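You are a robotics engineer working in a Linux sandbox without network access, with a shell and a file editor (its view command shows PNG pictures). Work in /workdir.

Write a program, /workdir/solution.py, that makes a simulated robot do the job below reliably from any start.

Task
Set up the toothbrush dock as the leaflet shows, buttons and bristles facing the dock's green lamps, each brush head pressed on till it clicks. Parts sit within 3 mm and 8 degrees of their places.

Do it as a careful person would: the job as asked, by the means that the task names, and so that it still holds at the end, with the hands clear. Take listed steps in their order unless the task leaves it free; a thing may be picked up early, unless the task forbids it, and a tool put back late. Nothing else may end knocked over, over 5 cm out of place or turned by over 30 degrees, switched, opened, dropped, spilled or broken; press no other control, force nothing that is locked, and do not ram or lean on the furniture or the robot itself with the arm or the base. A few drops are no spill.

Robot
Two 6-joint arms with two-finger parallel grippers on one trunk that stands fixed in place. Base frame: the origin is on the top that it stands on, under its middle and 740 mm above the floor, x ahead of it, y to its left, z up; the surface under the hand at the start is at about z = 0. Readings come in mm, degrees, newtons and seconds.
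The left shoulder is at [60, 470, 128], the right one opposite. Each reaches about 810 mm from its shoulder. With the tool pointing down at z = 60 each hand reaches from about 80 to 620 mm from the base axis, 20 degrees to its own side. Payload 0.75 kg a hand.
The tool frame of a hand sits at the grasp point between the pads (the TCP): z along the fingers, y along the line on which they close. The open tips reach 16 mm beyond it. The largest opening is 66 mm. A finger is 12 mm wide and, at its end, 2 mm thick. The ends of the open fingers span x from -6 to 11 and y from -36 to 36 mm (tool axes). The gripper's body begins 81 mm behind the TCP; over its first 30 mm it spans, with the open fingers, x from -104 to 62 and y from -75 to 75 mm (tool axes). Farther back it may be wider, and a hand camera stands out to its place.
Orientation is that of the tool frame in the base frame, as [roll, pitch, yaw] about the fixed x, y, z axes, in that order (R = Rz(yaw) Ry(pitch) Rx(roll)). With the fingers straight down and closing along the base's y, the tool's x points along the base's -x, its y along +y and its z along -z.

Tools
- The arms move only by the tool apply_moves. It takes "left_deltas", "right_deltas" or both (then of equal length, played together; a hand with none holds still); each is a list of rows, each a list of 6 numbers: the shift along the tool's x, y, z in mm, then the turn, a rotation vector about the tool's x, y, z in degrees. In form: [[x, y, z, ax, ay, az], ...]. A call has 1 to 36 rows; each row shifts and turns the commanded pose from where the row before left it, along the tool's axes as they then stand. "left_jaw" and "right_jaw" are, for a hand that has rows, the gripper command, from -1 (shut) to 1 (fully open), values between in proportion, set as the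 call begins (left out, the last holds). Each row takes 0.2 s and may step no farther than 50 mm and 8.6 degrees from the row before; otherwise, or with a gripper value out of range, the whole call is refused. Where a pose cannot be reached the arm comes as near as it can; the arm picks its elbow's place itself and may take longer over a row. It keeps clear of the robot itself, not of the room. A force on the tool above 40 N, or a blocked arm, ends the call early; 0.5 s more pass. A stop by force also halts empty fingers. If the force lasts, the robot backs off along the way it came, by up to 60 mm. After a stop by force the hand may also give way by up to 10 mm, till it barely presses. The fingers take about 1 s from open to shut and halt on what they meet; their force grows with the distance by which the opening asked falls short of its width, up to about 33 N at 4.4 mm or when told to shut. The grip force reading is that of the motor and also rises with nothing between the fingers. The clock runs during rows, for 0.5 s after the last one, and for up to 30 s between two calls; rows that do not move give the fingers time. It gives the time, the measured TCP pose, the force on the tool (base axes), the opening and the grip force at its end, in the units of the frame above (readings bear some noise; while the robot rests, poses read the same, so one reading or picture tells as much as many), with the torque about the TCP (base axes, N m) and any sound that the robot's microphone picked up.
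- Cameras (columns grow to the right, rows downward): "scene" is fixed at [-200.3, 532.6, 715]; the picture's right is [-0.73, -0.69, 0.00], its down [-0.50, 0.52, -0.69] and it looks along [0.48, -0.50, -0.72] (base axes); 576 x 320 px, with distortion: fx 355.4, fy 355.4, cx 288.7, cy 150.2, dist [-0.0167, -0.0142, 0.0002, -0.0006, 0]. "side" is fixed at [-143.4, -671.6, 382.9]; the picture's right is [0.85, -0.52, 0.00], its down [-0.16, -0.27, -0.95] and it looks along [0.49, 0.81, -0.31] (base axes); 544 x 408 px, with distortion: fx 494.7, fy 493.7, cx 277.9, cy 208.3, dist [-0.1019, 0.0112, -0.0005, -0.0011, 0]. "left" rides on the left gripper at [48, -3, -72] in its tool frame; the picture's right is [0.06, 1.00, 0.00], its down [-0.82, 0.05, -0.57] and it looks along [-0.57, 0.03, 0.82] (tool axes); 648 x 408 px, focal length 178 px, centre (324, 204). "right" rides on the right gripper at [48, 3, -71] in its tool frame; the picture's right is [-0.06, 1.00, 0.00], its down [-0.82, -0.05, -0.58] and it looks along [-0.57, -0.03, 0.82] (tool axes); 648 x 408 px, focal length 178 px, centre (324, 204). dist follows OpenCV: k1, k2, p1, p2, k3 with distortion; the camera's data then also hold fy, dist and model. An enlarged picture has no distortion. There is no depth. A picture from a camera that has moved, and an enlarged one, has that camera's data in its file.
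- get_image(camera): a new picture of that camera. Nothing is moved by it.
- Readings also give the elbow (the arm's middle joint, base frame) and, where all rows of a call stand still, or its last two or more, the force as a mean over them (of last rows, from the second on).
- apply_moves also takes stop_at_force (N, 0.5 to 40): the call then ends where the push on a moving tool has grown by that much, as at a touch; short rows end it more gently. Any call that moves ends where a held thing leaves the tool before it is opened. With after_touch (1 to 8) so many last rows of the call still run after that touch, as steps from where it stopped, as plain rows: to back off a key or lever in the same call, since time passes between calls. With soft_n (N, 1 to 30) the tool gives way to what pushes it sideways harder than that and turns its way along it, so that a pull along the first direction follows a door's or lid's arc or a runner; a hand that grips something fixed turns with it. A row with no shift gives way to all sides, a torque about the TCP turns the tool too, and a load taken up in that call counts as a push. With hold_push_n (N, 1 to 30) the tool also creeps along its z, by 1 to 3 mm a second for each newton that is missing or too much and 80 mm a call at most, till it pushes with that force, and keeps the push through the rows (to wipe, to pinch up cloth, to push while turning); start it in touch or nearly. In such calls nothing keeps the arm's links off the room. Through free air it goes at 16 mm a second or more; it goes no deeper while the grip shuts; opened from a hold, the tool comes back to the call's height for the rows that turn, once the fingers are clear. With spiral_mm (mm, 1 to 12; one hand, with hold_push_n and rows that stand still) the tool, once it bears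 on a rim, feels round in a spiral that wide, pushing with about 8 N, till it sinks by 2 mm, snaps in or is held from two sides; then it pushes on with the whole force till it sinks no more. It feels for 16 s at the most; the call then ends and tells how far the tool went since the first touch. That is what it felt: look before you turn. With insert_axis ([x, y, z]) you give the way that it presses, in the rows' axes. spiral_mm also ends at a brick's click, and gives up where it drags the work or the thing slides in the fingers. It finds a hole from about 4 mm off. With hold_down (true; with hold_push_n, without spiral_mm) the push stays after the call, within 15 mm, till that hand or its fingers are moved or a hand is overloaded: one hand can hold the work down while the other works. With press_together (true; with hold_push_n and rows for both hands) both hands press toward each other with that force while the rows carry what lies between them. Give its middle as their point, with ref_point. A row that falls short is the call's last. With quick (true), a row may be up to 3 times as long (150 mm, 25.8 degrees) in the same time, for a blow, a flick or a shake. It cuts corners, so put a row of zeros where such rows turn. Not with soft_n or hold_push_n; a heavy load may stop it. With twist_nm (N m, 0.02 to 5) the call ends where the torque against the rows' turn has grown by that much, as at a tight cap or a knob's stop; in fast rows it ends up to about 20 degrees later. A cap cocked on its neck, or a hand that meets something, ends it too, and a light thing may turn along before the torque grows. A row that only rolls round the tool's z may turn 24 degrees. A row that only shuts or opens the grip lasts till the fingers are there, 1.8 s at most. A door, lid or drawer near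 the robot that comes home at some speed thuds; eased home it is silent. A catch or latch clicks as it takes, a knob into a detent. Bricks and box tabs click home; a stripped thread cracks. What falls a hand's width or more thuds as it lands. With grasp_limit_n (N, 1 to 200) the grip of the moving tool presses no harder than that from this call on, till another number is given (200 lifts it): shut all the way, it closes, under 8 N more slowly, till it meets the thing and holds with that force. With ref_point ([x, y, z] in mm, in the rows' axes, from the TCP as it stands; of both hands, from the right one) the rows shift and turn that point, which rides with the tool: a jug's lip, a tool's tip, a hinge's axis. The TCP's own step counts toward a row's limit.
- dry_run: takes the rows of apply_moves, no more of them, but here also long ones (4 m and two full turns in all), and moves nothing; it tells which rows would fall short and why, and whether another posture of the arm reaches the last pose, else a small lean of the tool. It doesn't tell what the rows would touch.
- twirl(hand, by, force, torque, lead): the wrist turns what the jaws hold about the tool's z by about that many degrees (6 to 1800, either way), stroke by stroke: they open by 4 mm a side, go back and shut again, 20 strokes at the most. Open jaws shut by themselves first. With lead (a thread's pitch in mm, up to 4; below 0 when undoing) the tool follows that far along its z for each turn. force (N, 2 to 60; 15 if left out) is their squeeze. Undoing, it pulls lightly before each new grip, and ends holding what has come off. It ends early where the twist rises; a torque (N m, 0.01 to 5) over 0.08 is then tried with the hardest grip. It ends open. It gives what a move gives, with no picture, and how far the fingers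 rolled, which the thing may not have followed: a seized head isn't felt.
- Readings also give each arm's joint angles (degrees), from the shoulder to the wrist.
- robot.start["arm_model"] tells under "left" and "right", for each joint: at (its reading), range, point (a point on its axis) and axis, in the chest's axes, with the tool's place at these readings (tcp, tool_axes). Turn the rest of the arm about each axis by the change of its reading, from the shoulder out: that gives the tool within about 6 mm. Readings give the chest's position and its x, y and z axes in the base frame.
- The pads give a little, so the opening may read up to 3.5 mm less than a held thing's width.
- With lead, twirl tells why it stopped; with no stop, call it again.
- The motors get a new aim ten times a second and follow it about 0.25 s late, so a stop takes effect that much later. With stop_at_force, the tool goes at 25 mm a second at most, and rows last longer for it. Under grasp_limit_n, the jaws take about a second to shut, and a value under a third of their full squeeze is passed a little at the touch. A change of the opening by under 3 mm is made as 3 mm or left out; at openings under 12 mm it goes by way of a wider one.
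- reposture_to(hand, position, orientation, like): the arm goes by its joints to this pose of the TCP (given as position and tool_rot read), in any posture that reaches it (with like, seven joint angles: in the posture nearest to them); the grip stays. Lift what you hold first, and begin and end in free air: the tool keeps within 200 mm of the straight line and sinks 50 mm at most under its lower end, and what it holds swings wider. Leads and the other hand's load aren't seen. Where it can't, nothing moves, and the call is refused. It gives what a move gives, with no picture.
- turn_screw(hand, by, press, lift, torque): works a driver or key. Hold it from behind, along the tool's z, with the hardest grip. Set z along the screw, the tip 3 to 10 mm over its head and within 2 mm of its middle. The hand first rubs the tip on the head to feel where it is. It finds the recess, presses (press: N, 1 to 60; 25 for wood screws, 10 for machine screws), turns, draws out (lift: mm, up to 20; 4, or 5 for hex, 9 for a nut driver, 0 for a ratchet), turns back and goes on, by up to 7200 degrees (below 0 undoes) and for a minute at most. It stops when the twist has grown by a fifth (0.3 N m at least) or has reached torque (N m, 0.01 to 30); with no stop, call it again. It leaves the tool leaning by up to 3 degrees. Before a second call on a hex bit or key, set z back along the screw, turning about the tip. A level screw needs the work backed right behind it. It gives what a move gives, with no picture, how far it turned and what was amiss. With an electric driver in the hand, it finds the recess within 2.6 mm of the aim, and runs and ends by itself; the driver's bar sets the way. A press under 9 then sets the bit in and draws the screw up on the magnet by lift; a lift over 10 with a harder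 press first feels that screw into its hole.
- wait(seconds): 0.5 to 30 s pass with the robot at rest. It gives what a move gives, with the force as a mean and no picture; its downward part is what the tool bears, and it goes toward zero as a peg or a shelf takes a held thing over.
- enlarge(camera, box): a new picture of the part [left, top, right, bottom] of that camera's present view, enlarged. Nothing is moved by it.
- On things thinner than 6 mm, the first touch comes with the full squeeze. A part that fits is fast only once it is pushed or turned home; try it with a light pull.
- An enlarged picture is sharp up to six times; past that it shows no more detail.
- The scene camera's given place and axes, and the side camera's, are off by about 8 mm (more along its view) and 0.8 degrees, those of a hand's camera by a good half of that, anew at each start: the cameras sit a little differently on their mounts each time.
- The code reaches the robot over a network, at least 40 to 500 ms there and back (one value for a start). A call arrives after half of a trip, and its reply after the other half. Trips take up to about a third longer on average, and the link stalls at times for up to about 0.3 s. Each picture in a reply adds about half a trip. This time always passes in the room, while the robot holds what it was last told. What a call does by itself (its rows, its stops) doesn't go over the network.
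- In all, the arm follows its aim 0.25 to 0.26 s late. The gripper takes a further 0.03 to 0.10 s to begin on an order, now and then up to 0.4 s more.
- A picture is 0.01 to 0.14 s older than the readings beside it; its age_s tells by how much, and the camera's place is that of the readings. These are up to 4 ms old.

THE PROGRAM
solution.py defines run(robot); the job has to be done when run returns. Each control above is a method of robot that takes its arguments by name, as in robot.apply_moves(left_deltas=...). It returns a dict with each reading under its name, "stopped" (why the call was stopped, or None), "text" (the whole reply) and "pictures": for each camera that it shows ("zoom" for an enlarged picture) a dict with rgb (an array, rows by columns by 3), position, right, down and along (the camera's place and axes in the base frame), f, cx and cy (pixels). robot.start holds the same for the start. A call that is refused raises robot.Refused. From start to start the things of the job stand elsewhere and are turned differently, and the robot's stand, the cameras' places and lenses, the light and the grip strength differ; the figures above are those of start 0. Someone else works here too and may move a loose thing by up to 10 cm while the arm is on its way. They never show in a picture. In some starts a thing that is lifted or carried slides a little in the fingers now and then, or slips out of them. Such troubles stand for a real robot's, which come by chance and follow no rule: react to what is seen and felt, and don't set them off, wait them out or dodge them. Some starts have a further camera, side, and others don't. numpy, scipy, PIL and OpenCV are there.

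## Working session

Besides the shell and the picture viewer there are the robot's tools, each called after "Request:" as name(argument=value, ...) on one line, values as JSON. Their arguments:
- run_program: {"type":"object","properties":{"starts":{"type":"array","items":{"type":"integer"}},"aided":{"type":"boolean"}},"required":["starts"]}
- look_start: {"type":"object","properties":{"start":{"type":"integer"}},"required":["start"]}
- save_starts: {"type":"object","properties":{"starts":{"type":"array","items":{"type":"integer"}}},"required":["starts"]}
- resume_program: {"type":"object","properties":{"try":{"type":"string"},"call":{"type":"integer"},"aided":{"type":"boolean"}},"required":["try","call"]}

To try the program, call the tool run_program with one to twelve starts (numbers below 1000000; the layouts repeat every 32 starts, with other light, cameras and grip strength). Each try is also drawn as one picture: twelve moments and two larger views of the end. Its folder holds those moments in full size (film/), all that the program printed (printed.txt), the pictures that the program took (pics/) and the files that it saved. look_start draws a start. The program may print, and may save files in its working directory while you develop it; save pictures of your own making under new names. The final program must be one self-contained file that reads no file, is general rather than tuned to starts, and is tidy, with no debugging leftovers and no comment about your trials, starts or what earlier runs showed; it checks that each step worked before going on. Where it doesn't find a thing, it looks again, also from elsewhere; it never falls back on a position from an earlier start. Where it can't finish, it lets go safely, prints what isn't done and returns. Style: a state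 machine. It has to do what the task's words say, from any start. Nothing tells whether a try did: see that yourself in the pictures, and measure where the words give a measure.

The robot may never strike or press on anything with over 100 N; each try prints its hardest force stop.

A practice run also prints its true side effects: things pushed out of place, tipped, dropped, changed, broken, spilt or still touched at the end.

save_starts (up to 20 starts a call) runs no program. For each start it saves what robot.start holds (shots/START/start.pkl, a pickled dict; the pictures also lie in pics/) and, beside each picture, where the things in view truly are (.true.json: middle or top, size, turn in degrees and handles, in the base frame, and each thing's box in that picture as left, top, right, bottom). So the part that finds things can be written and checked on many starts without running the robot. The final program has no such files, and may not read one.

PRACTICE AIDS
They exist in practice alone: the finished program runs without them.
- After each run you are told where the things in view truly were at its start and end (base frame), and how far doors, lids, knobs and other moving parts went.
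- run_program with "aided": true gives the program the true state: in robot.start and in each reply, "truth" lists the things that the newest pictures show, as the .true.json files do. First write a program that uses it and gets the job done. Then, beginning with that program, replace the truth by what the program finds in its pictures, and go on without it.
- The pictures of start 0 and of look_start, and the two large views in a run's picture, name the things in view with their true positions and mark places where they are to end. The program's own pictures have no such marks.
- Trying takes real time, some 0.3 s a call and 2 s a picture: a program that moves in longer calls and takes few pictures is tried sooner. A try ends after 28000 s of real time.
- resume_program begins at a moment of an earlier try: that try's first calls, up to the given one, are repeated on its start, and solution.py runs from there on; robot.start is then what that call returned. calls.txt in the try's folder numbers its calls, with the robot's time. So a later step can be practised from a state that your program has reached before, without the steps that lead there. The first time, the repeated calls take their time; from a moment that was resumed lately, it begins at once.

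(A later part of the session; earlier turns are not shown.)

```bash
cd /workdir/dev && sed -n 292,334p m8_job.py; cat m7_eyes.py
```

```text
    def remeasure(self, arm, thing, cov, focus=None):
        """Checks that a thing is where it was, and takes its place as this camera now sees it."""
        if not (self.eyes.measure(arm, thing, cov, focus) or self.eyes.measure(arm, thing, cov + loose_spread(thing.T, 6, 6))):
            raise Lost(thing)

    def see_load(self, arm):
        """Measures how the part sits in the fingers, and tells whether it has slid much."""
        before = arm.in_hand
        if not self.eyes.measure_load(arm):
            raise Interrupted("the part doesn't show in the fingers")
        return np.abs(six(inv(before) @ arm.in_hand)).max() > 4

    def judge(self, step, arm):
        """Judges a step whose part this arm has just measured."""
        self.eyes.measure(arm, step.base, loose_spread(step.base.T, 1.0, 0.7), step.focus)
        step.judge()

    def review(self, step):
        """Judges a step anew from a good view of its part, and of the head that the part may carry."""
        part, postures = step.part, []
        for arm in 2 * self.arms_near(part.T):
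            if self.visit(arm, part, part.T, -part.T[:3, 1] if part.kind == "handle" else None, postures):
                postures.append(arm.q)
                if self.eyes.measure(arm, part, loose_spread(part.T, 1.5, 2.5)):
                    for other in self.steps:
                        head = other.part
                        if head.kind == "head" and head in part.riders and self.eyes.measure(arm, head, loose_spread(head.T, 1.0, 3.0)):
                            other.judge()
                    return self.judge(step, arm)
        if postures:
            raise Lost(part)

    # ------------------------------------------------------------ states

    def raise_hands(self):
        for arm in self.arms:
            self.rise(arm, 310 - arm.tool[2, 3], 25.0)
        for arm in self.arms:
            arm.travel([self.lookout(arm, PARKING)], 36.0)
            self.parked.add(arm)
        for arm in self.arms:
            for place in LOOKOUTS[0]:
from m6_space import *  # BUILD-DROP
# ---------------------------------------------------------------- finding and measuring things

TABLE_COLOUR = np.array([82.4, 63.2, 50.7])   # as it looks where white is neutral
TABLE_AREA = ((-210, 660), (-500, 620))
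CLEAR_ROWS = 150                              # the fingers hide what lies below this row of a hand's picture
PANEL, FLANKS = (np.array([(side * x, y, z) for side in (-1, 1) for z in (58, 66, 74, 82, 90, 108)]) for x, y in ((3.5, -14.6), (8.8, -10.8)))
PANEL_TURNS = np.arange(-180.0, 180.0, 3.0)
LAMPS = np.array([(k * POST_PITCH + x, -31, DOCK_TOP) for k in (-1, 0, 1) for x in (-4, 0, 4)], float)
LEAST_SHARE = {"dock": 0.6, "tray": 0.55, "holder": 0.45, "leaflet": 0.3, "handle": 0.5, "ring": 0.6, "head": 0.66}


def table_gain(pic):
    """The gain that gives the table its usual colour, or None if too little of it shows."""
    x, y = mesh(np.arange(-60, 560, 8), np.arange(-420, 460, 8))
    uv = pic.project(np.column_stack([x, y, 0 * x]))
    uv = uv[pic.holds(uv)].astype(int)
    r, g, b = pic.raw[uv[:, 1], uv[:, 0]].T
    brown = (r > 1.12 * g) & (r > 1.3 * b) & (r > 30)
    return TABLE_COLOUR / np.median([r[brown], g[brown], b[brown]], 1) if brown.sum() > 150 else None


def silhouette(pic, corners):
    """The pixels covered by the hull of some points."""
    mask = np.zeros(pic.raw.shape[:2], np.uint8)
    local = carry(inv(pic.camera), corners)
    pairs = (local[:, None] + np.linspace(0, 1, 9)[:, None, None, None] * (local[None] - local[:, None])).reshape(-1, 3)
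    ahead = local if local[:, 2].min() > 8 else pairs[pairs[:, 2] > 8]
    if len(ahead) > 2:
        uv = np.clip(pic.centre + pic.f * ahead[:, :2] / ahead[:, 2:], -5000, 5000)
        cv2.fillConvexPoly(mask, cv2.convexHull(uv.round().astype(np.int32)), 1)
    return mask > 0


def open_view(pic, things, rods):
    """The pixels that show neither the fingers nor one of these things and rods."""
    hulls = [carry(pic.arm.tool_at(pic.q), finger_hull(pic.opening, side)) for side in (-1, 1)]
    hulls += [carry(thing.T, thing.shape.corners) for thing in things]
    hulls += [np.vstack([end + around(r, (-20, 20), 10) for end in (a, b)]) for a, b, r in rods]
    hidden = np.any([silhouette(pic, hull) for hull in hulls], 0)
    return cv2.dilate(hidden.astype(np.uint8), np.ones((3, 3), np.uint8)) == 0


class Evidence:
    """Where in some pictures the colour of a thing shows."""

    def __init__(self, pics, thing, known=(), cargo=()):
        self.thing, self.maps = thing, []
        for pic in pics:
            like = cv2.blur(search_likeness(pic.rgb, thing.stuff), (2, 2))
            seen = open_view(pic, known, pic.robot_rods if thing.stuff in (BLACK, SLATE) else ())
            if any(piece.kind == "tray" for piece in cargo):
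                like = np.maximum(like, search_likeness(pic.rgb, SLATE))
            for stuff in {piece.stuff for piece in cargo}:
                seen &= search_likeness(pic.rgb, stuff) < np.maximum(like, 0.5)
            self.maps.append((pic, np.pad(like * seen, 1), np.pad(seen, 1)))

    def _sample(self, points):
        for pic, like, seen in self.maps:
            u, v = np.moveaxis(np.clip(pic.project(points) + 1.5, 0, pic.size + 1).astype(int), -1, 0)
            yield like[v, u], seen[v, u]

    def scores(self, poses):
        """Each picture's vote on each pose: up to 0.6 where colour fills the thing and ends with it, 0 where nothing shows."""
        inner = [(like - 0.4 * seen).mean(-1) for like, seen in self._sample(carry(poses, self.thing.inner))]
        outer = [like.mean(-1) for like, _ in self._sample(carry(poses, self.thing.outer))]
        return np.array(inner) - 0.6 * np.array(outer)

    def best(self, poses, count=3, apart=35.0):
        """The likeliest of these poses, well apart from each other, with their scores."""
        found = []
        if len(poses):
            scores = np.concatenate([self.scores(poses[k:k + 4000]).sum(0) for k in range(0, len(poses), 4000)])
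            middles = carry(poses, self.thing.middle[None])[:, 0]
            while len(found) < count and scores.max() > 0.08:
                k = scores.argmax()
                found.append((float(scores[k]), poses[k]))
                scores[np.linalg.norm(middles - middles[k], axis=1) < apart] = -1
        return found

    def spread_over(self, rest, area, step, yaws):
        """Poses all over an area, in one way of resting, where the thing's colour shows at all."""
        x, y = mesh(np.arange(*area[0], step), np.arange(*area[1], step))
        middle = carry(rest, self.thing.inner).mean(0)
        nearby = np.column_stack([x, y, 0 * x + middle[2]])[:, None] + around(0.3 * self.thing.size[1], [0], 4)
        shows = np.max([like.mean(-1) for like, _ in self._sample(nearby)], 0)
        rows = np.argsort(-shows)[:min((shows > 0.3).sum(), 60000 // len(yaws))]
        turns = pose(R=spin(2, np.asarray(yaws, float))) @ shifted(rest, middle * (-1, -1, 0))
        return shifted(turns[None], np.column_stack([x, y, 0 * x])[rows, None]).reshape(-1, 4, 4)


def search_likeness(rgb, stuff):
    """Likeness in a picture whose brightness is known from the table."""
    top = rgb.max(-1)
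    brightness = {WHITE: ramp(top, 105, 140), WOOD: ramp(top, 90, 115), SLATE: ramp(top, 45, 65) * ramp(top, 175, 145), BLACK: ramp(top, 80, 55)}
    return (likeness(rgb, stuff) * brightness.get(stuff, 1.0)).astype(np.float32)


def guesses(evidence, area=TABLE_AREA):
    """The likeliest poses of a thing that stands on the table or has fallen over."""
    thing, all_round = evidence.thing, np.arange(0, 360, 10)
    if thing.kind == "leaflet":
        x, y, yaw = mesh(np.arange(400, 760, 12), np.arange(-400, 500, 12), np.arange(-126, -52, 4))
        return evidence.best(pose(np.column_stack([x, y, 0 * x]), spin(2, yaw)), apart=70)
    if thing.kind == "ring":
        return evidence.best(evidence.spread_over(EYE, area, 3, [0]))
    if thing.kind not in ("handle", "head"):
        return evidence.best(evidence.spread_over(EYE, area, 7, np.arange(0, 180, 6)))
    lying = pose((0, 0, thing.size[0] / 2), spin(0, -90.0))
    return evidence.best(np.concatenate([evidence.spread_over(EYE, area, 4, [0]), evidence.spread_over(lying, area, 6, all_round)]), 4)


def loose_spread(T, across, yaw, up=0.5, lean=0.3):
    """Covariance, in a thing's axes, of a doubt that is given along and about the table's axes, at the thing's origin."""
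    return moved_spread(pose(R=T[:3, :3].T), spread_of(across, across, up, lean, lean, yaw))


def levelled(thing, T, cov):
    """A prior pose and its covariance, with the height and lean put right for a thing that stands on something known."""
    if thing.level is None:
        return T, cov
    free = np.array([1, 1, 0, 0, 0, 1])
    return upright(*T[:2, 3], thing.level, yaw_of(T)), cov * np.outer(free, free) + spread_of(0.5, 0.5, 0.9, 0.6, 0.6, 0)


def spins_of(thing):
    """Turns about its axis from which to begin the fit of a thing that may have spun."""
    return pose(R=spin(2, np.array({"head": [0.0, -14, 14, -30, 30, -50, 50], "handle": [0.0, -7, 7]}.get(thing.kind, [0.0]))))


def panel_votes(pic, T, others):
    """For each turn of a handle: how well a white panel stands out from the flanks there, and whether it would be in full sight."""
    eye, poses = pic.camera[:3, 3], T @ pose(R=spin(2, PANEL_TURNS))
    points = np.stack([carry(poses, PANEL), carry(poses, FLANKS)])
    uv, local_eye = pic.project(points), carry(inv(poses), eye[None])
    to_panel, to_flank = unit(local_eye - PANEL), unit(local_eye - FLANKS)
    flat = unit(to_panel[..., :2])
    seen = (to_panel[..., 1] < -0.05) & ((to_flank * unit(FLANKS * (1, 1, 0))).sum(-1) > 0.05) & pic.holds(uv).all(0)
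    seen &= np.abs(PANEL[:, 0] * flat[..., 1] - PANEL[:, 1] * flat[..., 0]) < 12
    for shape, place in others:
        hidden = shape.cover.blocks(carry(inv(place), eye), carry(inv(place), points.reshape(-1, 3)), 2.5)
        seen &= ~hidden.reshape(points.shape[:-1]).any(0)
    a, b = pic.colours(uv[0]), pic.colours(uv[1])
    white = ramp(saturation(a), 0.24, 0.12) * ramp(a.min(-1), 55, 95)
    edge = np.maximum(ramp(np.log((a.min(-1) + 5) / (b.min(-1) + 5)), 0.15, 0.45), ramp(saturation(b) - saturation(a), 0.08, 0.2))
    votes = (white * edge * seen).sum(1) / np.maximum(seen.sum(1), 8)
    return gaussian_filter1d(votes, 1.5, mode="wrap"), seen.sum(1) >= 6


def better(near, far):
    """The fit near the expected pose, unless the one from a wider search is clearly better."""
    return far if far and (not near or far.merit > near.merit + 0.04) else near


class Eyes:
    def __init__(self, robot, arms, things):
        self.robot, self.things = robot, things
        self.calibration, self.dice = Calibration(arms), np.random.default_rng(0)
        self.lens = {arm.side: Picture(robot.start["pictures"][arm.side]) for arm in arms}
        self.gain = {side: table_gain(lens) for side, lens in self.lens.items()}

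    def known(self, but=None):
        return [thing for thing in self.things if thing.T is not None and thing is not but]

    def picture(self, arm, points=None, pad=6.0):
        """The whole view of a hand's camera, or the part of it that holds these points."""
        if points is None:
            reply = self.robot.get_image(camera=arm.side)
        else:
            lens = self.lens[arm.side]
            lens.camera = arm.camera_at(arm.q)
            uv = np.clip(lens.project(points), 0, lens.size)
            size = lens.size * np.clip(((np.ptp(uv, axis=0) + 2 * pad) / lens.size).max(), 1 / 6, 1)
            corner = np.clip((uv.min(0) + uv.max(0) - size) / 2, 0, lens.size - size)
            reply = self.robot.enlarge(camera=arm.side, box=[float(v) for v in (*corner, *(corner + size))])
        arm.listen(reply)
        pic = Picture(reply["pictures"][arm.side if points is None else "zoom"])
        pic.arm, pic.opening, pic.q = arm, arm.opening, ik(arm.side, pic.given @ inv(CAMERA_MOUNT[arm.side]))
        pic.camera = arm.camera_at(pic.q)
        pic.robot_rods = [rod for other in self.calibration.arms for rod in arm_rods(other)[:3 if other is arm else 5]]
        gain = table_gain(pic) if points is None else None
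        self.gain[arm.side] = self.gain[arm.side] if gain is None else gain
        if self.gain[arm.side] is not None:
            pic.rgb = pic.raw * self.gain[arm.side].astype(np.float32)
        if arm.load:
            arm.load.put(arm.tool_at(pic.q) @ arm.in_hand)
        return pic

    def in_the_way(self, eye, thing, T):
        """The shapes and poses of things that may stand between an eye and this thing."""
        sight, found = carry(T, thing.middle) - eye, []
        placed = [(other, other.T) for other in self.known(but=thing)]
        if thing.T is None and thing.was is not None:
            placed += [(other, T @ inv(thing.was) @ other.was) for other in self.things if other.rests_on is thing and other.T is None]
        for other, place in placed:
            offset = carry(place, other.middle) - eye
            gap = np.linalg.norm(offset - sight * np.clip(offset @ sight / (sight @ sight), 0, 1))
            if gap < (np.linalg.norm(other.size) + np.linalg.norm(thing.size)) / 2 and other not in thing.riders:
                found.append((other.shape, place))
        return found

    def hiding(self, pic, thing, T):
        return self.in_the_way(pic.camera[:3, 3], thing, T) + [(finger_cover(pic.opening), pic.arm.tool_at(pic.q))]

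    def shows(self, arm, q, thing, focus=None):
        """How many points of a thing's outline the camera would see from a posture, past the fingers and their load."""
        lens, tool = self.lens[arm.side], arm.tool_at(q)
        lens.camera = arm.camera_at(q)
        others = [(shape, T) for shape, T in self.in_the_way(lens.camera[:3, 3], thing, thing.T) if shape is not arm.load.shape]
        uv = sight_lines(lens, thing.whole, thing.T, others + [(arm.load.shape, tool @ arm.in_hand), (finger_cover(arm.opening), tool)])[0]
        box = lens.project(carry(thing.T, thing.shape.corners if focus is None else focus))
        return int(((uv > box.min(0)) & (uv < box.max(0))).all(1).sum())

    def fit(self, pic, thing, T, cov, starts=(EYE,), expected=False):
        """The best fit of a thing's outline from one or more starts, or None; less of it need show just where it is expected."""
        others = self.hiding(pic, thing, T)
        fit = best_fit([pic], thing.whole, [(T @ start, moved_spread(pose(R=start[:3, :3].T), cov)) for start in starts], others)
        trace_fit([pic], thing, T, cov, others, fit, starts)  # DEV
        near = expected and np.linalg.norm(carry(fit.T, thing.middle) - carry(T, thing.middle)) < 3.0
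        share, count = (min(LEAST_SHARE[thing.kind], 0.48), 20) if near else (LEAST_SHARE[thing.kind], 55 if thing.kind in ("dock", "tray") else 26)
        return fit if fit.share >= share and fit.count >= count else None

    def measure(self, arm, thing, cov, focus=None):
        """Whether a thing is about where it was last seen; if so, it takes the place at which this camera sees it."""
        pic = self.picture(arm, carry(thing.T, thing.shape.corners if focus is None else focus), 10.0)
        T, cov = levelled(thing, thing.T, cov + self.calibration.doubt(arm, pic.q, thing.T, thing.mark, thing.last_view))
        fit = self.fit(pic, thing, T, cov, expected=True)
        if not fit or fit.share < (0.85 if thing.kind == "head" else 0.65):
            fit = better(fit, self.fit(pic, thing, *levelled(thing, T, 5 * cov), spins_of(thing)))
        if fit:
            thing.put(fit.T)
            thing.mark, thing.last_view = None, (arm, pic.q)
            if thing.kind == "handle":
                self.find_panel(pic, thing)
        return fit is not None

    def find_panel(self, pic, handle):
        """Turns a handle's pose to where its panel shows; if the panel is missing from where it should be, the front is unknown again."""
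        votes, in_sight = panel_votes(pic, handle.T, self.hiding(pic, handle, handle.T) + [(rider.shape, rider.T) for rider in handle.riders])
        turn, ahead = PANEL_TURNS[votes.argmax()], np.abs(PANEL_TURNS) <= 12
        trace("panel", handle.name, handle.faced, votes.max(), turn, votes[ahead].max(), in_sight[ahead].all())  # DEV
        if votes.max() > 0.42 and (abs(turn) > 4 or not handle.faced):
            handle.faced, T = True, handle.T @ upright(0, 0, 0, turn)
            fit = self.fit(pic, handle, T, spread_of(0.7, 0.7, 0.7, 0.4, 0.4, 4), spins_of(handle), expected=True)
            handle.put(fit.T if fit else T)
        elif votes[ahead].max() < 0.15 and in_sight[ahead].all():
            handle.faced = False

    def measure_load(self, arm):
        """Whether the part shows in the fingers; if so, the arm learns how it sits there, since it may have slid."""
        part = arm.load
        pad = pose(carry(inv(arm.in_hand), PAD), inv(arm.in_hand)[:3, :3])
        pic = self.picture(arm, carry(part.T, part.shape.corners), 14.0)
        fit = self.fit(pic, part, part.T, moved_spread(pad, spread_of(1.0, 0.5, 1.0, 0.7, 1.3, 1.3)), expected=True)
        slides = [pad @ step_of((0, 0, 0, 0, tilt, 0)) @ inv(pad) for tilt in (-13, 13)] + list(spins_of(part))
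        fit = better(fit, self.fit(pic, part, part.T, moved_spread(pad, spread_of(4, 1, 4, 2, 6, 5)), slides))
        if fit:
            part.put(fit.T)
            arm.in_hand = inv(arm.tool_at(pic.q)) @ fit.T
        return fit is not None

    def identify(self, arm, thing, T, cov, mark=None):
        """Fits a thing of which only the rough place is known; gives the fit, or None, and the picture."""
        cov = cov + self.calibration.doubt(arm, arm.q, T, mark)
        reach = 2.5 * np.sqrt(np.linalg.eigvalsh(cov[:3, :3]).max())
        pic = self.picture(arm, carry(T, thing.bounds(reach / 2)))
        places = [T]
        if reach > 10 and thing.kind != "leaflet":
            places.append(self._centred(pic, thing, T, reach))
            cov = cov * min(1.0, (25 / reach) ** 2) + loose_spread(T, 2, 2 * (thing.kind != "ring"), min(reach / 5, 8), min(reach / 25, 1.5))
        turns = pose(R=spin(2, np.arange(0.0, 360, {"head": 60, "dock": 180}.get(thing.kind, 360))))
        fit = self.fit(pic, thing, T, cov + spread_of(0, 0, 0, 0, 0, 18 * (thing.kind == "head")), [inv(T) @ place @ turn for place in places for turn in turns])
        if fit and thing.kind == "dock" and likeness(pic.colours(pic.project(carry(fit.T, LAMPS))), LAMP).mean() < 0.25:
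            fit = None
        return fit, pic

    def _centred(self, pic, thing, T, reach):
        """The pose near T at which the thing's colour best fills its outline."""
        yaws = (-12, -8, -4, 0, 4, 8, 12) if thing.kind != "ring" and (thing.size[0] > 100 or lean_of(T) > 40) else [0]
        x, y, yaw = mesh(*[np.linspace(-reach, reach, 21)] * 2, yaws)
        middle = carry(T, thing.middle)
        poses = shifted(turned_about(T, middle, spin(2, yaw)), np.column_stack([x, y, 0 * x]))
        scores = Evidence([pic], thing).scores(poses)[0]
        good = scores > scores.max() - 0.02
        return shifted(turned_about(T, middle, spin(2, yaw[good].mean())), (x[good].mean(), y[good].mean(), 0))

    def find_fingers(self, arm, pics):
        """Sets where the camera sits on the hand from pictures of the fingers."""
        place, cov, found = EYE, spread_of(4.5, 3, 4.8, 0.3, 0.3, 0.3), False
        for pic in pics:
            pic.camera = CAMERA_MOUNT[arm.side]
            fit = fit_pose([pic], finger_shape(pic.opening), place, cov, rounds=6)
            trace("fingers", arm.side, six(fit.T), fit.share)  # DEV
            if fit.share > 0.6:
                place, cov, found = fit.T, np.linalg.inv(np.linalg.inv(cov) + fit.info / 4), True
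        arm.eye = inv(place) @ CAMERA_MOUNT[arm.side]
        arm.set_errors(arm.errors)
        return found

    def viewpoints(self, space, thing, T, facing=None, unlike=()):
        """Joint angles from which an arm sees the whole thing, the best first; the more they differ from some, the better."""
        arm, lens, dice = space.arm, self.lens[space.arm.side], self.dice
        middle, count = carry(T, thing.middle), 5000
        places = np.column_stack([middle[:2] + dice.normal(size=(count, 2)) * 170, dice.uniform(np.clip(space.floor + 45, 120, 325), 350, count)])
        turns = tool_down(dice.uniform(-180, 180, count), dice.uniform(-28, 32, count)) @ spin(0, dice.uniform(-12, 12, count))
        q = arm.joints_for(pose(places, turns))
        q = q[(joint_room(q) > 5) & (np.abs(places[:, 1]) < 540)]
        cameras = arm.camera_at(q)
        local = carry(inv(cameras), carry(T, thing.inner if thing.kind == "leaflet" else thing.bounds(10)))
        uv = lens.centre + lens.f * local[..., :2] / np.maximum(local[..., 2:], 1)
        outside = ((uv < (60, 8)) | (uv > (lens.size[0] - 60, CLEAR_ROWS))).any(-1).mean(-1)
        sight = cameras[:, :3, 3] - middle
        slope = unit(sight)[:, 2]
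        cost = 12 * outside + np.linalg.norm(sight, axis=1) / 130 + 4 * ramp(slope, 0.75, 0.35) + np.linalg.norm((q - arm.goal) * JOINT_COST, axis=1) / 130
        if facing is not None:
            cost -= 5 * np.minimum(unit(sight) @ facing, 0.5) + 5 * np.minimum(unit(sight[:, :2]) @ facing[:2], 0.9)
        if len(unlike):
            cost -= np.minimum(np.linalg.norm((q[:, None] - np.array(unlike)) * (1, 1, 1, 1.5, 1.5, 0.5), axis=2).min(1) / 25, 4.5)
        rows = np.argsort(cost)
        rows = rows[outside[rows] < (0.55 if thing.kind == "leaflet" else 0.3)][:200]
        if len(rows):
            room = space.gaps(q[rows], arm.opening, load_balls(arm))
            cost[rows] += np.where(room.min(1) > 22, 3 * ramp(room[:, 1:].min(1), 45, 22), np.inf)
            rows = rows[np.argsort(cost[rows])[:min(25, np.isfinite(cost[rows]).sum())]]
        points = carry(T, thing.inner) + 2 * UP
        for row in rows:
            eye = cameras[row, :3, 3]
            hidden = np.zeros(len(points), bool)
            for shape, place in self.in_the_way(eye, thing, T):
                hidden |= shape.cover.blocks(carry(inv(place), eye), carry(inv(place), points), 0.0)
            cost[row] += 6 * hidden.mean()
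        return q[rows[np.argsort(cost[rows])]]


def load_balls(arm):
    """Balls that fill what the hand holds, in the tool's frame."""
    if not arm.load:
        return np.zeros((0, 4))
    return np.vstack([np.column_stack([carry(arm.in_hand @ offset, piece.balls[:, :3]), piece.balls[:, 3]]) for piece, offset in arm.load.pieces])
```

```bash
cd /workdir/dev && cat m3_edge.py m4_parts.py
```

```text
from m2_shape import *  # BUILD-DROP
from scipy.ndimage import gaussian_filter1d  # BUILD-TOP
# ---------------------------------------------------------------- pictures and edge fitting

HUES = {WOOD: (37, 5, 0.28), PINK: (-15, 16, 0.22), TEAL: (178, 16, 0.3), YELLOW: (49, 7, 0.52),   # hue, its range, least vividness
        GREEN: (125, 22, 0.36), ORANGE: (22, 7, 0.62), LAMP: (150, 22, 0.2)}
EDGE_BIAS = 1.9       # pixels; neighbouring edge points err together, so each counts for little
SHAPE_ERROR = 0.12    # mm by which an outline may differ from its model
MOST_SURPRISE = 7.0   # standard deviations by which a fit may lie off its guess


class Picture:
    """A picture, white-balanced, with its camera's pose in whatever frame the things in it are sought."""

    def __init__(self, data):
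        self.rgb = self.raw = np.asarray(data["rgb"], np.float32)
        self.f, self.centre = float(data["f"]), np.array([data["cx"], data["cy"]]) - 0.5
        self.size = np.array(self.raw.shape[1::-1])
        u, _, vt = np.linalg.svd(np.column_stack([data["right"], data["down"], data["along"]]))
        self.given = pose(data["position"], u @ vt)
        self.camera = self.given
        self.arm, self.q, self.opening = None, None, None   # the arm that took it, as it then stood

    def project(self, points):
        c = carry(inv(self.camera), points)
        return self.centre + self.f * c[..., :2] / np.maximum(c[..., 2:], 1.0)

    def rays(self, uv):
        uv = (np.atleast_2d(uv) - self.centre) / self.f
        return unit(np.column_stack([uv, np.ones(len(uv))])) @ self.camera[:3, :3].T

    def at_height(self, uv, z):
        d = self.rays(uv)
        return self.camera[:3, 3] + d * ((z - self.camera[2, 3]) / np.minimum(d[:, 2], -1e-3))[:, None]

    def holds(self, uv, border=2):
        return ((uv > border) & (uv < self.size - 1 - border)).all(-1)

    def colours(self, uv):
        uv = np.asarray(uv, np.float32)
        return cv2.remap(self.rgb, uv[..., 0], uv[..., 1], cv2.INTER_LINEAR, borderMode=cv2.BORDER_REPLICATE)


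def saturation(rgb):
    return np.ptp(rgb, axis=-1) / (rgb.max(-1) + 12)


def vividness(rgb):
    """Saturation that stays high where a bright colour is washed out by glare."""
    return np.ptp(rgb, axis=-1) / np.minimum(rgb.max(-1) + 12, 165)


def hue_match(rgb, stuff):
    r, g, b = np.moveaxis(rgb, -1, 0)
    middle, width, _ = HUES[stuff]
    return ramp(np.abs(wrap(np.degrees(np.arctan2(np.sqrt(3) * (g - b), 2 * r - g - b)) - middle)), width + 8, width)


def likeness(rgb, stuff):
    """How well colours fit a stuff, from 0 to 1."""
    top, sat = rgb.max(-1), saturation(rgb)
    if stuff not in HUES:
        warm = (rgb[..., 0] - rgb[..., 2]) / (top + 12)
        if stuff in (WHITE, ROUNDED):
            return ramp(sat, 0.36, 0.2) * ramp(top, 50, 90)
        if stuff == SHADED:
            return ramp(sat, 0.36, 0.2) * ramp(top, 15, 35)
        if stuff == BLACK:
            return ramp(warm, 0.3, 0.14) * ramp(top, 150, 100) * ramp(sat, 0.45, 0.3)
        if stuff == STEEL:
            return ramp(sat, 0.6, 0.4)
        return ramp(warm, 0.16, 0.04) * ramp(sat, 0.42, 0.3)
    weakest = HUES[stuff][2]
    return hue_match(rgb, stuff) * ramp(vividness(rgb), weakest - 0.12, weakest)


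def find_edges(pic, uv, normal, stuff, reach, keep=3):
    """The best few edges along each normal: their offsets in pixels and their merits."""
    offsets = np.arange(-reach - 5, reach + 6)
    along = np.column_stack([-normal[:, 1], normal[:, 0]])
    grid = uv[:, None] + offsets[None, :, None] * normal[:, None]
    profile = np.mean([pic.colours(grid + k * along[:, None]) for k in (-2, -1, 0, 1, 2)], 0)
    slope = gaussian_filter1d(profile, 1.0, axis=1, order=1)
    inside = (np.roll(profile, 2, 1) + np.roll(profile, 3, 1)) / 2
    outside = (np.roll(profile, -2, 1) + np.roll(profile, -3, 1)) / 2
    strength = np.linalg.norm(slope, axis=2)
    shading = 0.7 * np.roll(strength, 3, 1) * (stuff == ROUNDED)[:, None]   # the soft slope of a rounded edge is no outline
    merit = 1 - np.exp(-np.maximum(strength - shading - 1.0, 0) / (3 + 0.04 * np.minimum(inside.max(2), outside.max(2))))
    for kind in np.unique(stuff):
        rows = stuff == kind
        a, b = inside[rows], outside[rows]
        fits = likeness(a, kind)
        if kind in (WHITE, ROUNDED):
            fits *= np.maximum(ramp(a.min(2) - b.min(2), 0, 0.12 * a.min(2) + 8), ramp(saturation(b) - saturation(a), 0.05, 0.2))
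        elif kind == SHADED:
            contrast = np.log((a.mean(2) + 10) / (b.mean(2) + 10))
            fits *= np.maximum(np.maximum(ramp(contrast, 0, 0.15), 0.7 * ramp(-contrast, 0.1, 0.5)), ramp(saturation(b) - saturation(a), 0.05, 0.2))
        elif kind in (BLACK, BUTTON):
            fits = np.maximum(fits * ramp(b.max(2) - a.max(2), -4, 10), ramp(b.max(2) / (a.max(2) + 5), 1.35, 1.8) * ramp(a.max(2), 125, 95))
        elif kind == SLATE:
            fits *= 1 - 0.8 * likeness(b, kind) * ramp(np.abs(a.max(2) - b.max(2)), 70, 35)
        elif kind != STEEL:
            paler = ramp(vividness(a) - vividness(b), 0.02, 0.16)
            fits = hue_match(a, kind) * ramp(vividness(a) / HUES[kind][2], 0.5, 0.8) * np.maximum(paler, 1 - 0.8 * hue_match(b, kind))
        merit[rows] *= fits
    before, after = np.roll(strength, 1, 1), np.roll(strength, -1, 1)
    merit *= (strength >= before) & (strength > after) & (np.abs(offsets) <= reach) & pic.holds(grid, 3)
    best = np.argsort(-merit, 1)[:, :keep]
    fine = offsets + np.clip(0.5 * (before - after) / np.minimum(before - 2 * strength + after, -1e-6), -0.5, 0.5)
    return np.take_along_axis(fine, best, 1), np.take_along_axis(merit, best, 1)


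def sight_lines(pic, shape, T, others=(), margin=1.5):
    """A thing's unhidden outline in a picture: pixels, normals, stuff, and pixels moved per step of its pose."""
    M = inv(pic.camera) @ T
    points, normals, stuff = shape.outline(inv(M)[:3, 3])
    c = carry(M, points)
    uv = pic.centre + pic.f * c[:, :2] / np.maximum(c[:, 2:], 1.0)
    ok = (c[:, 2] > 12) & pic.holds(uv, 4)
    for other, place in others:
        if ok.any():
            back = inv(place)
            ok[ok] = ~other.cover.blocks(carry(back, pic.camera[:3, 3]), carry(back @ T, points[ok]), margin)
    points, normals, stuff, c, uv = points[ok], normals[ok], stuff[ok], c[ok], uv[ok]
    flat = (normals @ M[:3, :3].T)[:, :2]
    scale = pic.f / (c[:, 2] * np.linalg.norm(flat, axis=1))
    return uv, unit(flat), stuff, np.hstack([normals, np.radians(np.cross(points, normals))]) * scale[:, None]


class Fit:
    """A pose found in pictures, the information that the edges gave about it, and the share of outline found."""

    def __init__(self, T, info, share=0.0, count=0, miss=9.0, surprise=0.0):
        self.T, self.info, self.count, self.miss, self.surprise = T, info, count, miss, surprise
        self.share = share if surprise < MOST_SURPRISE else 0.0
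        self.merit = self.share - 0.15 * miss - 0.004 * surprise ** 2


def fit_pose(pics, shape, T, cov, others=(), start=None, rounds=5, margin=1.5):
    """Fits a shape's outline to the edges in pictures, given a prior pose and its covariance in the shape's axes."""
    prior, weight = T, np.linalg.inv(cov)
    T, spread = (T, cov) if start is None else (start, cov / 5)
    fit = Fit(T, np.zeros((6, 6)))
    for turn in range(rounds):
        rows, found, merits = [], [], []
        for pic in pics:
            uv, normal, stuff, J = sight_lines(pic, shape, T, others, margin)
            if len(uv):
                doubt = np.sqrt(np.einsum("ij,jk,ik->i", J, spread, J))
                offsets, merit = find_edges(pic, uv, normal, stuff, int(np.clip(2.5 * np.percentile(doubt, 85) + 3, 4, 70)))
                rows.append(J), found.append(offsets), merits.append(merit)
        if sum(map(len, rows)) < 8:
            return fit
        J, found, merits = np.vstack(rows), np.vstack(found), np.vstack(merits)
        doubt = np.sqrt(np.einsum("ij,jk,ik->i", J, spread, J))
        away, step = six(inv(prior) @ T), np.zeros(6)
        for shrink in (1.5, 1.0, 0.7, 0.5, 0.35, 0.25, 0.17, 0.12):
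            width = np.maximum(doubt * shrink, 0.7)[:, None]
            miss = found - (J @ step)[:, None]
            vote = merits * np.exp(-0.5 * (miss / width) ** 2)
            vote /= vote.sum(1, keepdims=True) + 0.08
            vote /= width ** 2 + EDGE_BIAS ** 2
            info = (J * vote.sum(1, keepdims=True)).T @ J
            step = np.linalg.solve(info + weight, J.T @ (vote * found).sum(1) - weight @ away)
        T = T @ step_of(step)
        slack = np.hypot(1, SHAPE_ERROR * np.linalg.norm(J[:, :3], axis=1))
        miss = np.where(merits > 0.15, np.abs(found - (J @ step)[:, None]), 99).min(1) / slack
        good, away = miss < 1.5, six(inv(prior) @ T)
        fit = Fit(T, info, good.mean(), good.sum(), np.sqrt(np.mean(miss[good] ** 2)) if good.any() else 9.0, np.sqrt(away @ weight @ away))
        spread = spread * 0.12
        if turn >= 1 and np.percentile(doubt, 85) < 6 and np.abs(J @ step).max() < 1.0:
            break
    return fit


def best_fit(pics, shape, priors, others):
    """The best fit from several prior poses; while it is poor, it is begun again from scattered poses."""
    fit, (T, cov) = max(((fit_pose(pics, shape, *prior, others), prior) for prior in priors), key=lambda pair: pair[0].merit)
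    steps = np.random.default_rng(0).multivariate_normal(np.zeros(6), cov, 4)
    for step in np.vstack([steps, -steps]):
        if fit.share > 0.88:
            break
        fit = max(fit, fit_pose(pics, shape, T, cov, others, T @ step_of(step)), key=lambda fit: fit.merit)
    return fit
from m3_edge import *  # BUILD-DROP
# ---------------------------------------------------------------- the things of the job (mm; buttons, bristles and lamps face -y)

FACING_FRONT = spin(0, 90.0)
DOCK_TOP, POST_PITCH, POST_Y, POST_TOP = 24.0, 60.0, 5.4, 42.0
TRAY_FLOOR = 4.0
SHOULDER_TOP, COLLAR_TOP, SHAFT_TOP = 140.2, 149.3, 175.0
BRUSH_TOP = 255.0   # of a finished brush on the dock
BRUSHES = ((PINK, YELLOW), (BLACK, GREEN), (TEAL, ORANGE))   # handle and ring, from the left as the lamps face you
COLOUR_NAMES = {PINK: "pink", BLACK: "black", TEAL: "teal", YELLOW: "yellow", GREEN: "green", ORANGE: "orange"}


def dock_shape():
    shape = Shape().box((200, 85, 22), (0, 0, DOCK_TOP - 11), ROUNDED, 4, 6.55)
    for k in (-1, 0, 1):
        shape.patch((15.8, 3.84), pose((k * POST_PITCH, -31, DOCK_TOP + 0.2)), LAMP, 1.5)
    return shape


def tray_shape():
    shape = Shape().box((172, 56, 16), (0, 0, 8), SLATE, 4, 1.0, solid=False).patch((166.7, 50.7), pose((0, 0, 15.55)), WHITE, 4, hollow=True)
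    for k in (-1, 0, 1):
        shape.circle(5.45, TRAY_FLOOR, (0, 1), (-1, 0), SLATE, 28, marking=True, frame=pose((k * POST_PITCH, 0, 0)))
    for k in (-1, 1):
        shape.solid(box_corners((171.4, 1.9, 15.4), (0, k * 26.75, 8))).solid(box_corners((1.9, 55.4, 15.4), (k * 84.75, 0, 8)))
    shape.cover = Shape().solid(box_corners((172, 56, 16), (0, 0, 8)))
    return shape


def handle_shape(colour, panel=True):
    shape = Shape().turned([(12.0, 0), (13.9, 3), (13.9, 30), (14.0, 60), (13.9, 90), (13.25, 115), (11.85, 139), (10.6, SHOULDER_TOP)], colour, 2.5, 32)
    if colour == BLACK:
        shape.blur_below(85.0)   # seen from above, its glossy flanks mirror what lies around
    shape.turned([(6.55, SHOULDER_TOP), (6.55, COLLAR_TOP - 1.1), (5.45, COLLAR_TOP)], WHITE, 1.7)
    shape.turned([(2.04, COLLAR_TOP), (2.04, SHAFT_TOP - 0.6), (1.44, SHAFT_TOP)], STEEL, 1.7, 12)
    if panel:
        shape.box((10.55, 5, 61.5), (0, -12, 81.3), WHITE, 2, 0.8)
        for side in (-1, 1):
            for (y0, z0), (y1, z1) in (((-12.8, 53), (-12.7, 90)), ((-12.7, 90), (-12.15, 110))):
                shape.line((side * 5.275, y0, z0), (side * 5.275, y1, z1), (side, 0, 0), (0, -1, 0), colour, 2, marking=True)
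        shape.circle(4.55, 15.1, (0, 1), (1, 0), BUTTON, 16, marking=True, frame=pose((0, 0, 100.3), FACING_FRONT))
    return shape


def ring_shape(colour):
    shape = Shape().turned([(11.05, 0), (11.5, 0.45), (11.5, 8.55), (11.05, 9)], colour, 1.6, 56)
    shape.bore = radius, low, high = 6.92, 0.85, 8.15
    shape.circle(radius + low, 9, (0, 1), (-1, 1), colour, 40)
    return shape.circle(radius, high, (-1, 1), (-1, 0), colour, 40).circle(radius, low, (-1, 0), (-1, -1), colour, 40)


def head_shape():
    shape = Shape(plain=True).turned([(7.7, 0), (7.7, 6.5), (7.52, 14.5), (6.8, 24.5), (5.73, 35.5), (4.25, 47.5), (3.55, 56.5), (3.6, 65.5)], SHADED, 2)
    cup = pose((0, 0, 71), FACING_FRONT)
    return shape.turned([(4.4, -3.6), (6.55, -1.5), (6.55, 3.9)], SHADED, 1.3, frame=cup).turned([(6.0, 3.9), (6.0, 11.35)], SHADED, 1.3, frame=cup)


def finger_shape(width):
    """Both fingers in the tool's frame at an opening."""
    shape = Shape()
    for s in (-1, 1):
        y = s * (width / 2 - 0.08)
        front, back, outer = np.array([8.6, y, 16]), np.array([-1.4, y, 16]), np.array([8.6, y + s * 1.75, 16])
        rise_front, rise_back = np.array([0.201, s * 0.448, -1]), np.array([-0.359, s * 0.101, -1])
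        shape.line(outer + rise_front, outer + 22 * rise_front, (1, 0, -0.3), (0, s, 1), BLACK, 0.7, marking=True)
        shape.line(front - (0.7, 0, 0), back + (0.7, 0, 0), (0, -s * 0.3, -1), (0, -s, 1), BLACK, 0.4, marking=True)
        shape.line(back + rise_back, back + 40 * rise_back, (1, 0, 0), (-0.3, -s, 0), BLACK, 1.2, marking=True)
    return shape


def finger_hull(width, side):
    return np.array([(x, side * (width / 2 + y), 16 - up) for up in (0, 85)
                     for x in (-1.4 - 0.36 * up, 8.6 + 0.2 * up) for y in (0.1 * up, 1.75 + 0.45 * up)])


def finger_cover(width):
    """What the fingers hide from the hand's camera, in the tool's frame."""
    return Shape().solid(finger_hull(width, -1)).solid(finger_hull(width, 1))


def balls_along(a, b, radius, count):
    return np.column_stack([np.linspace(a, b, count), np.full(count, radius)])


def around(radius, heights, count):
    a, z = mesh(np.arange(count) * 2 * np.pi / count, heights)
    return np.column_stack([radius * np.cos(a), radius * np.sin(a), z])


def slab_probes(size, z):
    """Points on a flat thing and points just beside it."""
    x, y = mesh(np.linspace(-1, 1, 8) * (size[0] / 2 - 9), np.linspace(-1, 1, 3) * (size[1] / 2 - 9))
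    inner = np.column_stack([x, y, 0 * x + z])
    x, y = np.hstack([mesh(np.linspace(-0.85, 0.85, 7), (-1, 1)), mesh((-1, 1), np.linspace(-0.6, 0.6, 4))])
    return inner, np.column_stack([x * (size[0] / 2 + 14), y * (size[1] / 2 + 14), 0 * x + size[2] / 2])


class Thing:
    """Something on the table: how it looks, the room it takes (boxes, rods and balls) and where it is."""

    def __init__(self, name, kind, shape, stuff, size, probes, boxes=None, rods=(), balls=np.zeros((0, 4))):
        self.name, self.kind, self.shape, self.stuff, self.size = name, kind, shape, stuff, np.array(size, float)
        self.inner, self.outer = probes
        self.middle = self.size * UP / 2
        self.boxes = [(pose(self.middle), self.size / 2)] if boxes is None else boxes
        self.rods, self.balls = rods, balls
        self.T = None          # pose, while it is known
        self.was = None        # its pose before it was lost
        self.faced = True      # whether it is known where its front is
        self.faceless = None   # of a handle: its shape while that isn't known
        self.level = None      # its height, while it stands upright on something known
        self.rests_on = None   # the thing that carries it, if it isn't the table
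        self.riders = {}       # the things that sit fast on it, with their poses in its frame
        self.mark = None       # its number in the calibration
        self.last_view = None  # the arm that last measured it, and its joint angles then
        self.holder = None     # the holder that it comes in
        self.slots = []        # of a holder: where its parts stand

    @property
    def top(self):
        return min(self.size[2] + (5.0 if self.was is None else self.was[2, 3]), BRUSH_TOP)

    @property
    def rides(self):
        return self.rests_on is not None and self in self.rests_on.riders

    @property
    def pieces(self):
        return [(self, EYE)] + list(self.riders.items())

    @property
    def whole(self):
        return Stack([(piece.shape if piece.faced else piece.faceless, offset) for piece, offset in self.pieces])

    def bounds(self, margin=0.0):
        """Corners of a box round the thing and its riders."""
        size = np.append(self.size[:2], max(offset[2, 3] + piece.size[2] for piece, offset in self.pieces))
        return box_corners(size + 2 * margin, size * UP / 2)

    def put(self, T):
        for piece, offset in self.pieces:
            piece.T = T @ offset


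def make_dock():
    size = (200, 85, DOCK_TOP)
    posts = [((k * POST_PITCH, POST_Y, 20), (k * POST_PITCH, POST_Y, POST_TOP - 4.5), 4.5) for k in (-1, 0, 1)]
    return Thing("dock", "dock", dock_shape(), WHITE, size, slab_probes(size, DOCK_TOP), rods=posts)


def make_tray():
    size = (172, 56, 16)
    x, y = mesh(np.linspace(-78, 78, 9), (-20, 0, 20))
    walls = [(pose((0, k * 26.8, 8)), np.array([86, 1.2, 8])) for k in (-1, 1)] + [(pose((k * 84.8, 0, 8)), np.array([1.2, 28, 8])) for k in (-1, 1)]
    return Thing("drip tray", "tray", tray_shape(), SLATE, size, slab_probes(size, 8), walls, balls=np.column_stack([x, y, 0 * x + 8, 0 * x + 8]))


def make_handle(colour):
    probes = around(3, np.linspace(22, 130, 8), 2), np.vstack([around(26, (40, 85, 125), 6), around(4, (-22, 172), 3)])
    handle = Thing(COLOUR_NAMES[colour] + " handle", "handle", handle_shape(colour), colour, (28, 28, SHAFT_TOP), probes, [],
                   [((0, 0, 14), (0, 0, 128), 14), ((0, 0, 140), (0, 0, 170), 5)], balls_along((0, 0, 14), (0, 0, 130), 14, 8))
    handle.faced, handle.faceless = False, handle_shape(colour, panel=False)
    return handle


def make_ring(colour):
    return Thing(COLOUR_NAMES[colour] + " ring", "ring", ring_shape(colour), colour, (23, 23, 9), (around(9.2, [6], 10), around(21, [4], 10)), [],
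                 [((0, 0, -2), (0, 0, -1), 11.5)], np.column_stack([around(7, [4.5], 6), np.full(6, 4.5)]))


def make_head(number):
    probes = around(1, np.linspace(5, 70, 9), 2), np.vstack([around(18, (10, 35, 60), 6), around(3, (-13, 90), 3)])
    return Thing(f"brush head {number}", "head", head_shape(), WHITE, (15.4, 15.4, 77.5), probes, [],
                 [((0, 0, 8), (0, 0, 61), 7.5), ((0, 0, 70.5), (0, -5, 70.5), 7.5)], balls_along((0, 0, 8), (0, -2, 69.5), 8, 5))


def make_holder(name, size, pitch, level, peg_top=0.0):
    holder = Thing(name, "holder", Shape().box(size, (0, 0, size[2] / 2), WOOD, 4, 1.0), WOOD, size, slab_probes(size, size[2]),
                   rods=[((k * pitch, 0, 0), (k * pitch, 0, peg_top - 2), 2) for k in (-1, 0, 1) if peg_top])
    holder.slots = [pose((k * pitch, 0, level)) for k in (-1, 0, 1)]
    return holder


def make_holders():
    return make_holder("handle block", (200, 56, 24), 65, 5), make_holder("peg board", (170, 50, 12), 55, 12, 28)


def make_leaflet():
    face = pose((0, -48, 132.5), spin(0, 90 - np.degrees(np.arctan2(96, 265))))
    shape = Shape().patch((420, 282), face, WHITE, 8).solid(np.array([(x, y, z) for x in (-210, 210) for y, z in ((-95, 0), (96, 0), (0, 264))]))
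    x, y = mesh(np.linspace(-198, 198, 9), (-130, -90, -30, 40))
    inner = carry(face, np.column_stack([x, y, 0 * x]))
    x, y = np.hstack([mesh(np.linspace(-200, 200, 9), [-162]), mesh((-232, 232), (-135, -115, -95, -70))])
    boxes = [(face @ pose((0, 0, -10)), np.array([210, 141, 10])), (pose((0, 48, 132.5)), np.array([210, 48, 132.5]))]
    return Thing("leaflet", "leaflet", shape, WHITE, (420, 193, 265), (inner, carry(face, np.column_stack([x, y, 0 * x]))), boxes)


def make_pole():
    """The pole between the arms, which is part of the robot."""
    foot, knee = np.array([0.0, 0, 108]), np.array([-156.0, -5, 573])
    shape = Shape().turned([(52, 0), (52, 112)], BLACK, 200, 4).turned([(25, 0), (25, 490)], BLACK, 900, 4, pose(foot, swing(UP, knee - foot)))
    pole = Thing("pole", "pole", shape, BLACK, (330, 104, 580), (None, None), [], [((0, 0, 0), (0, 0, 66), 54), (foot, knee, 28)])
    pole.T = EYE
    return pole
```

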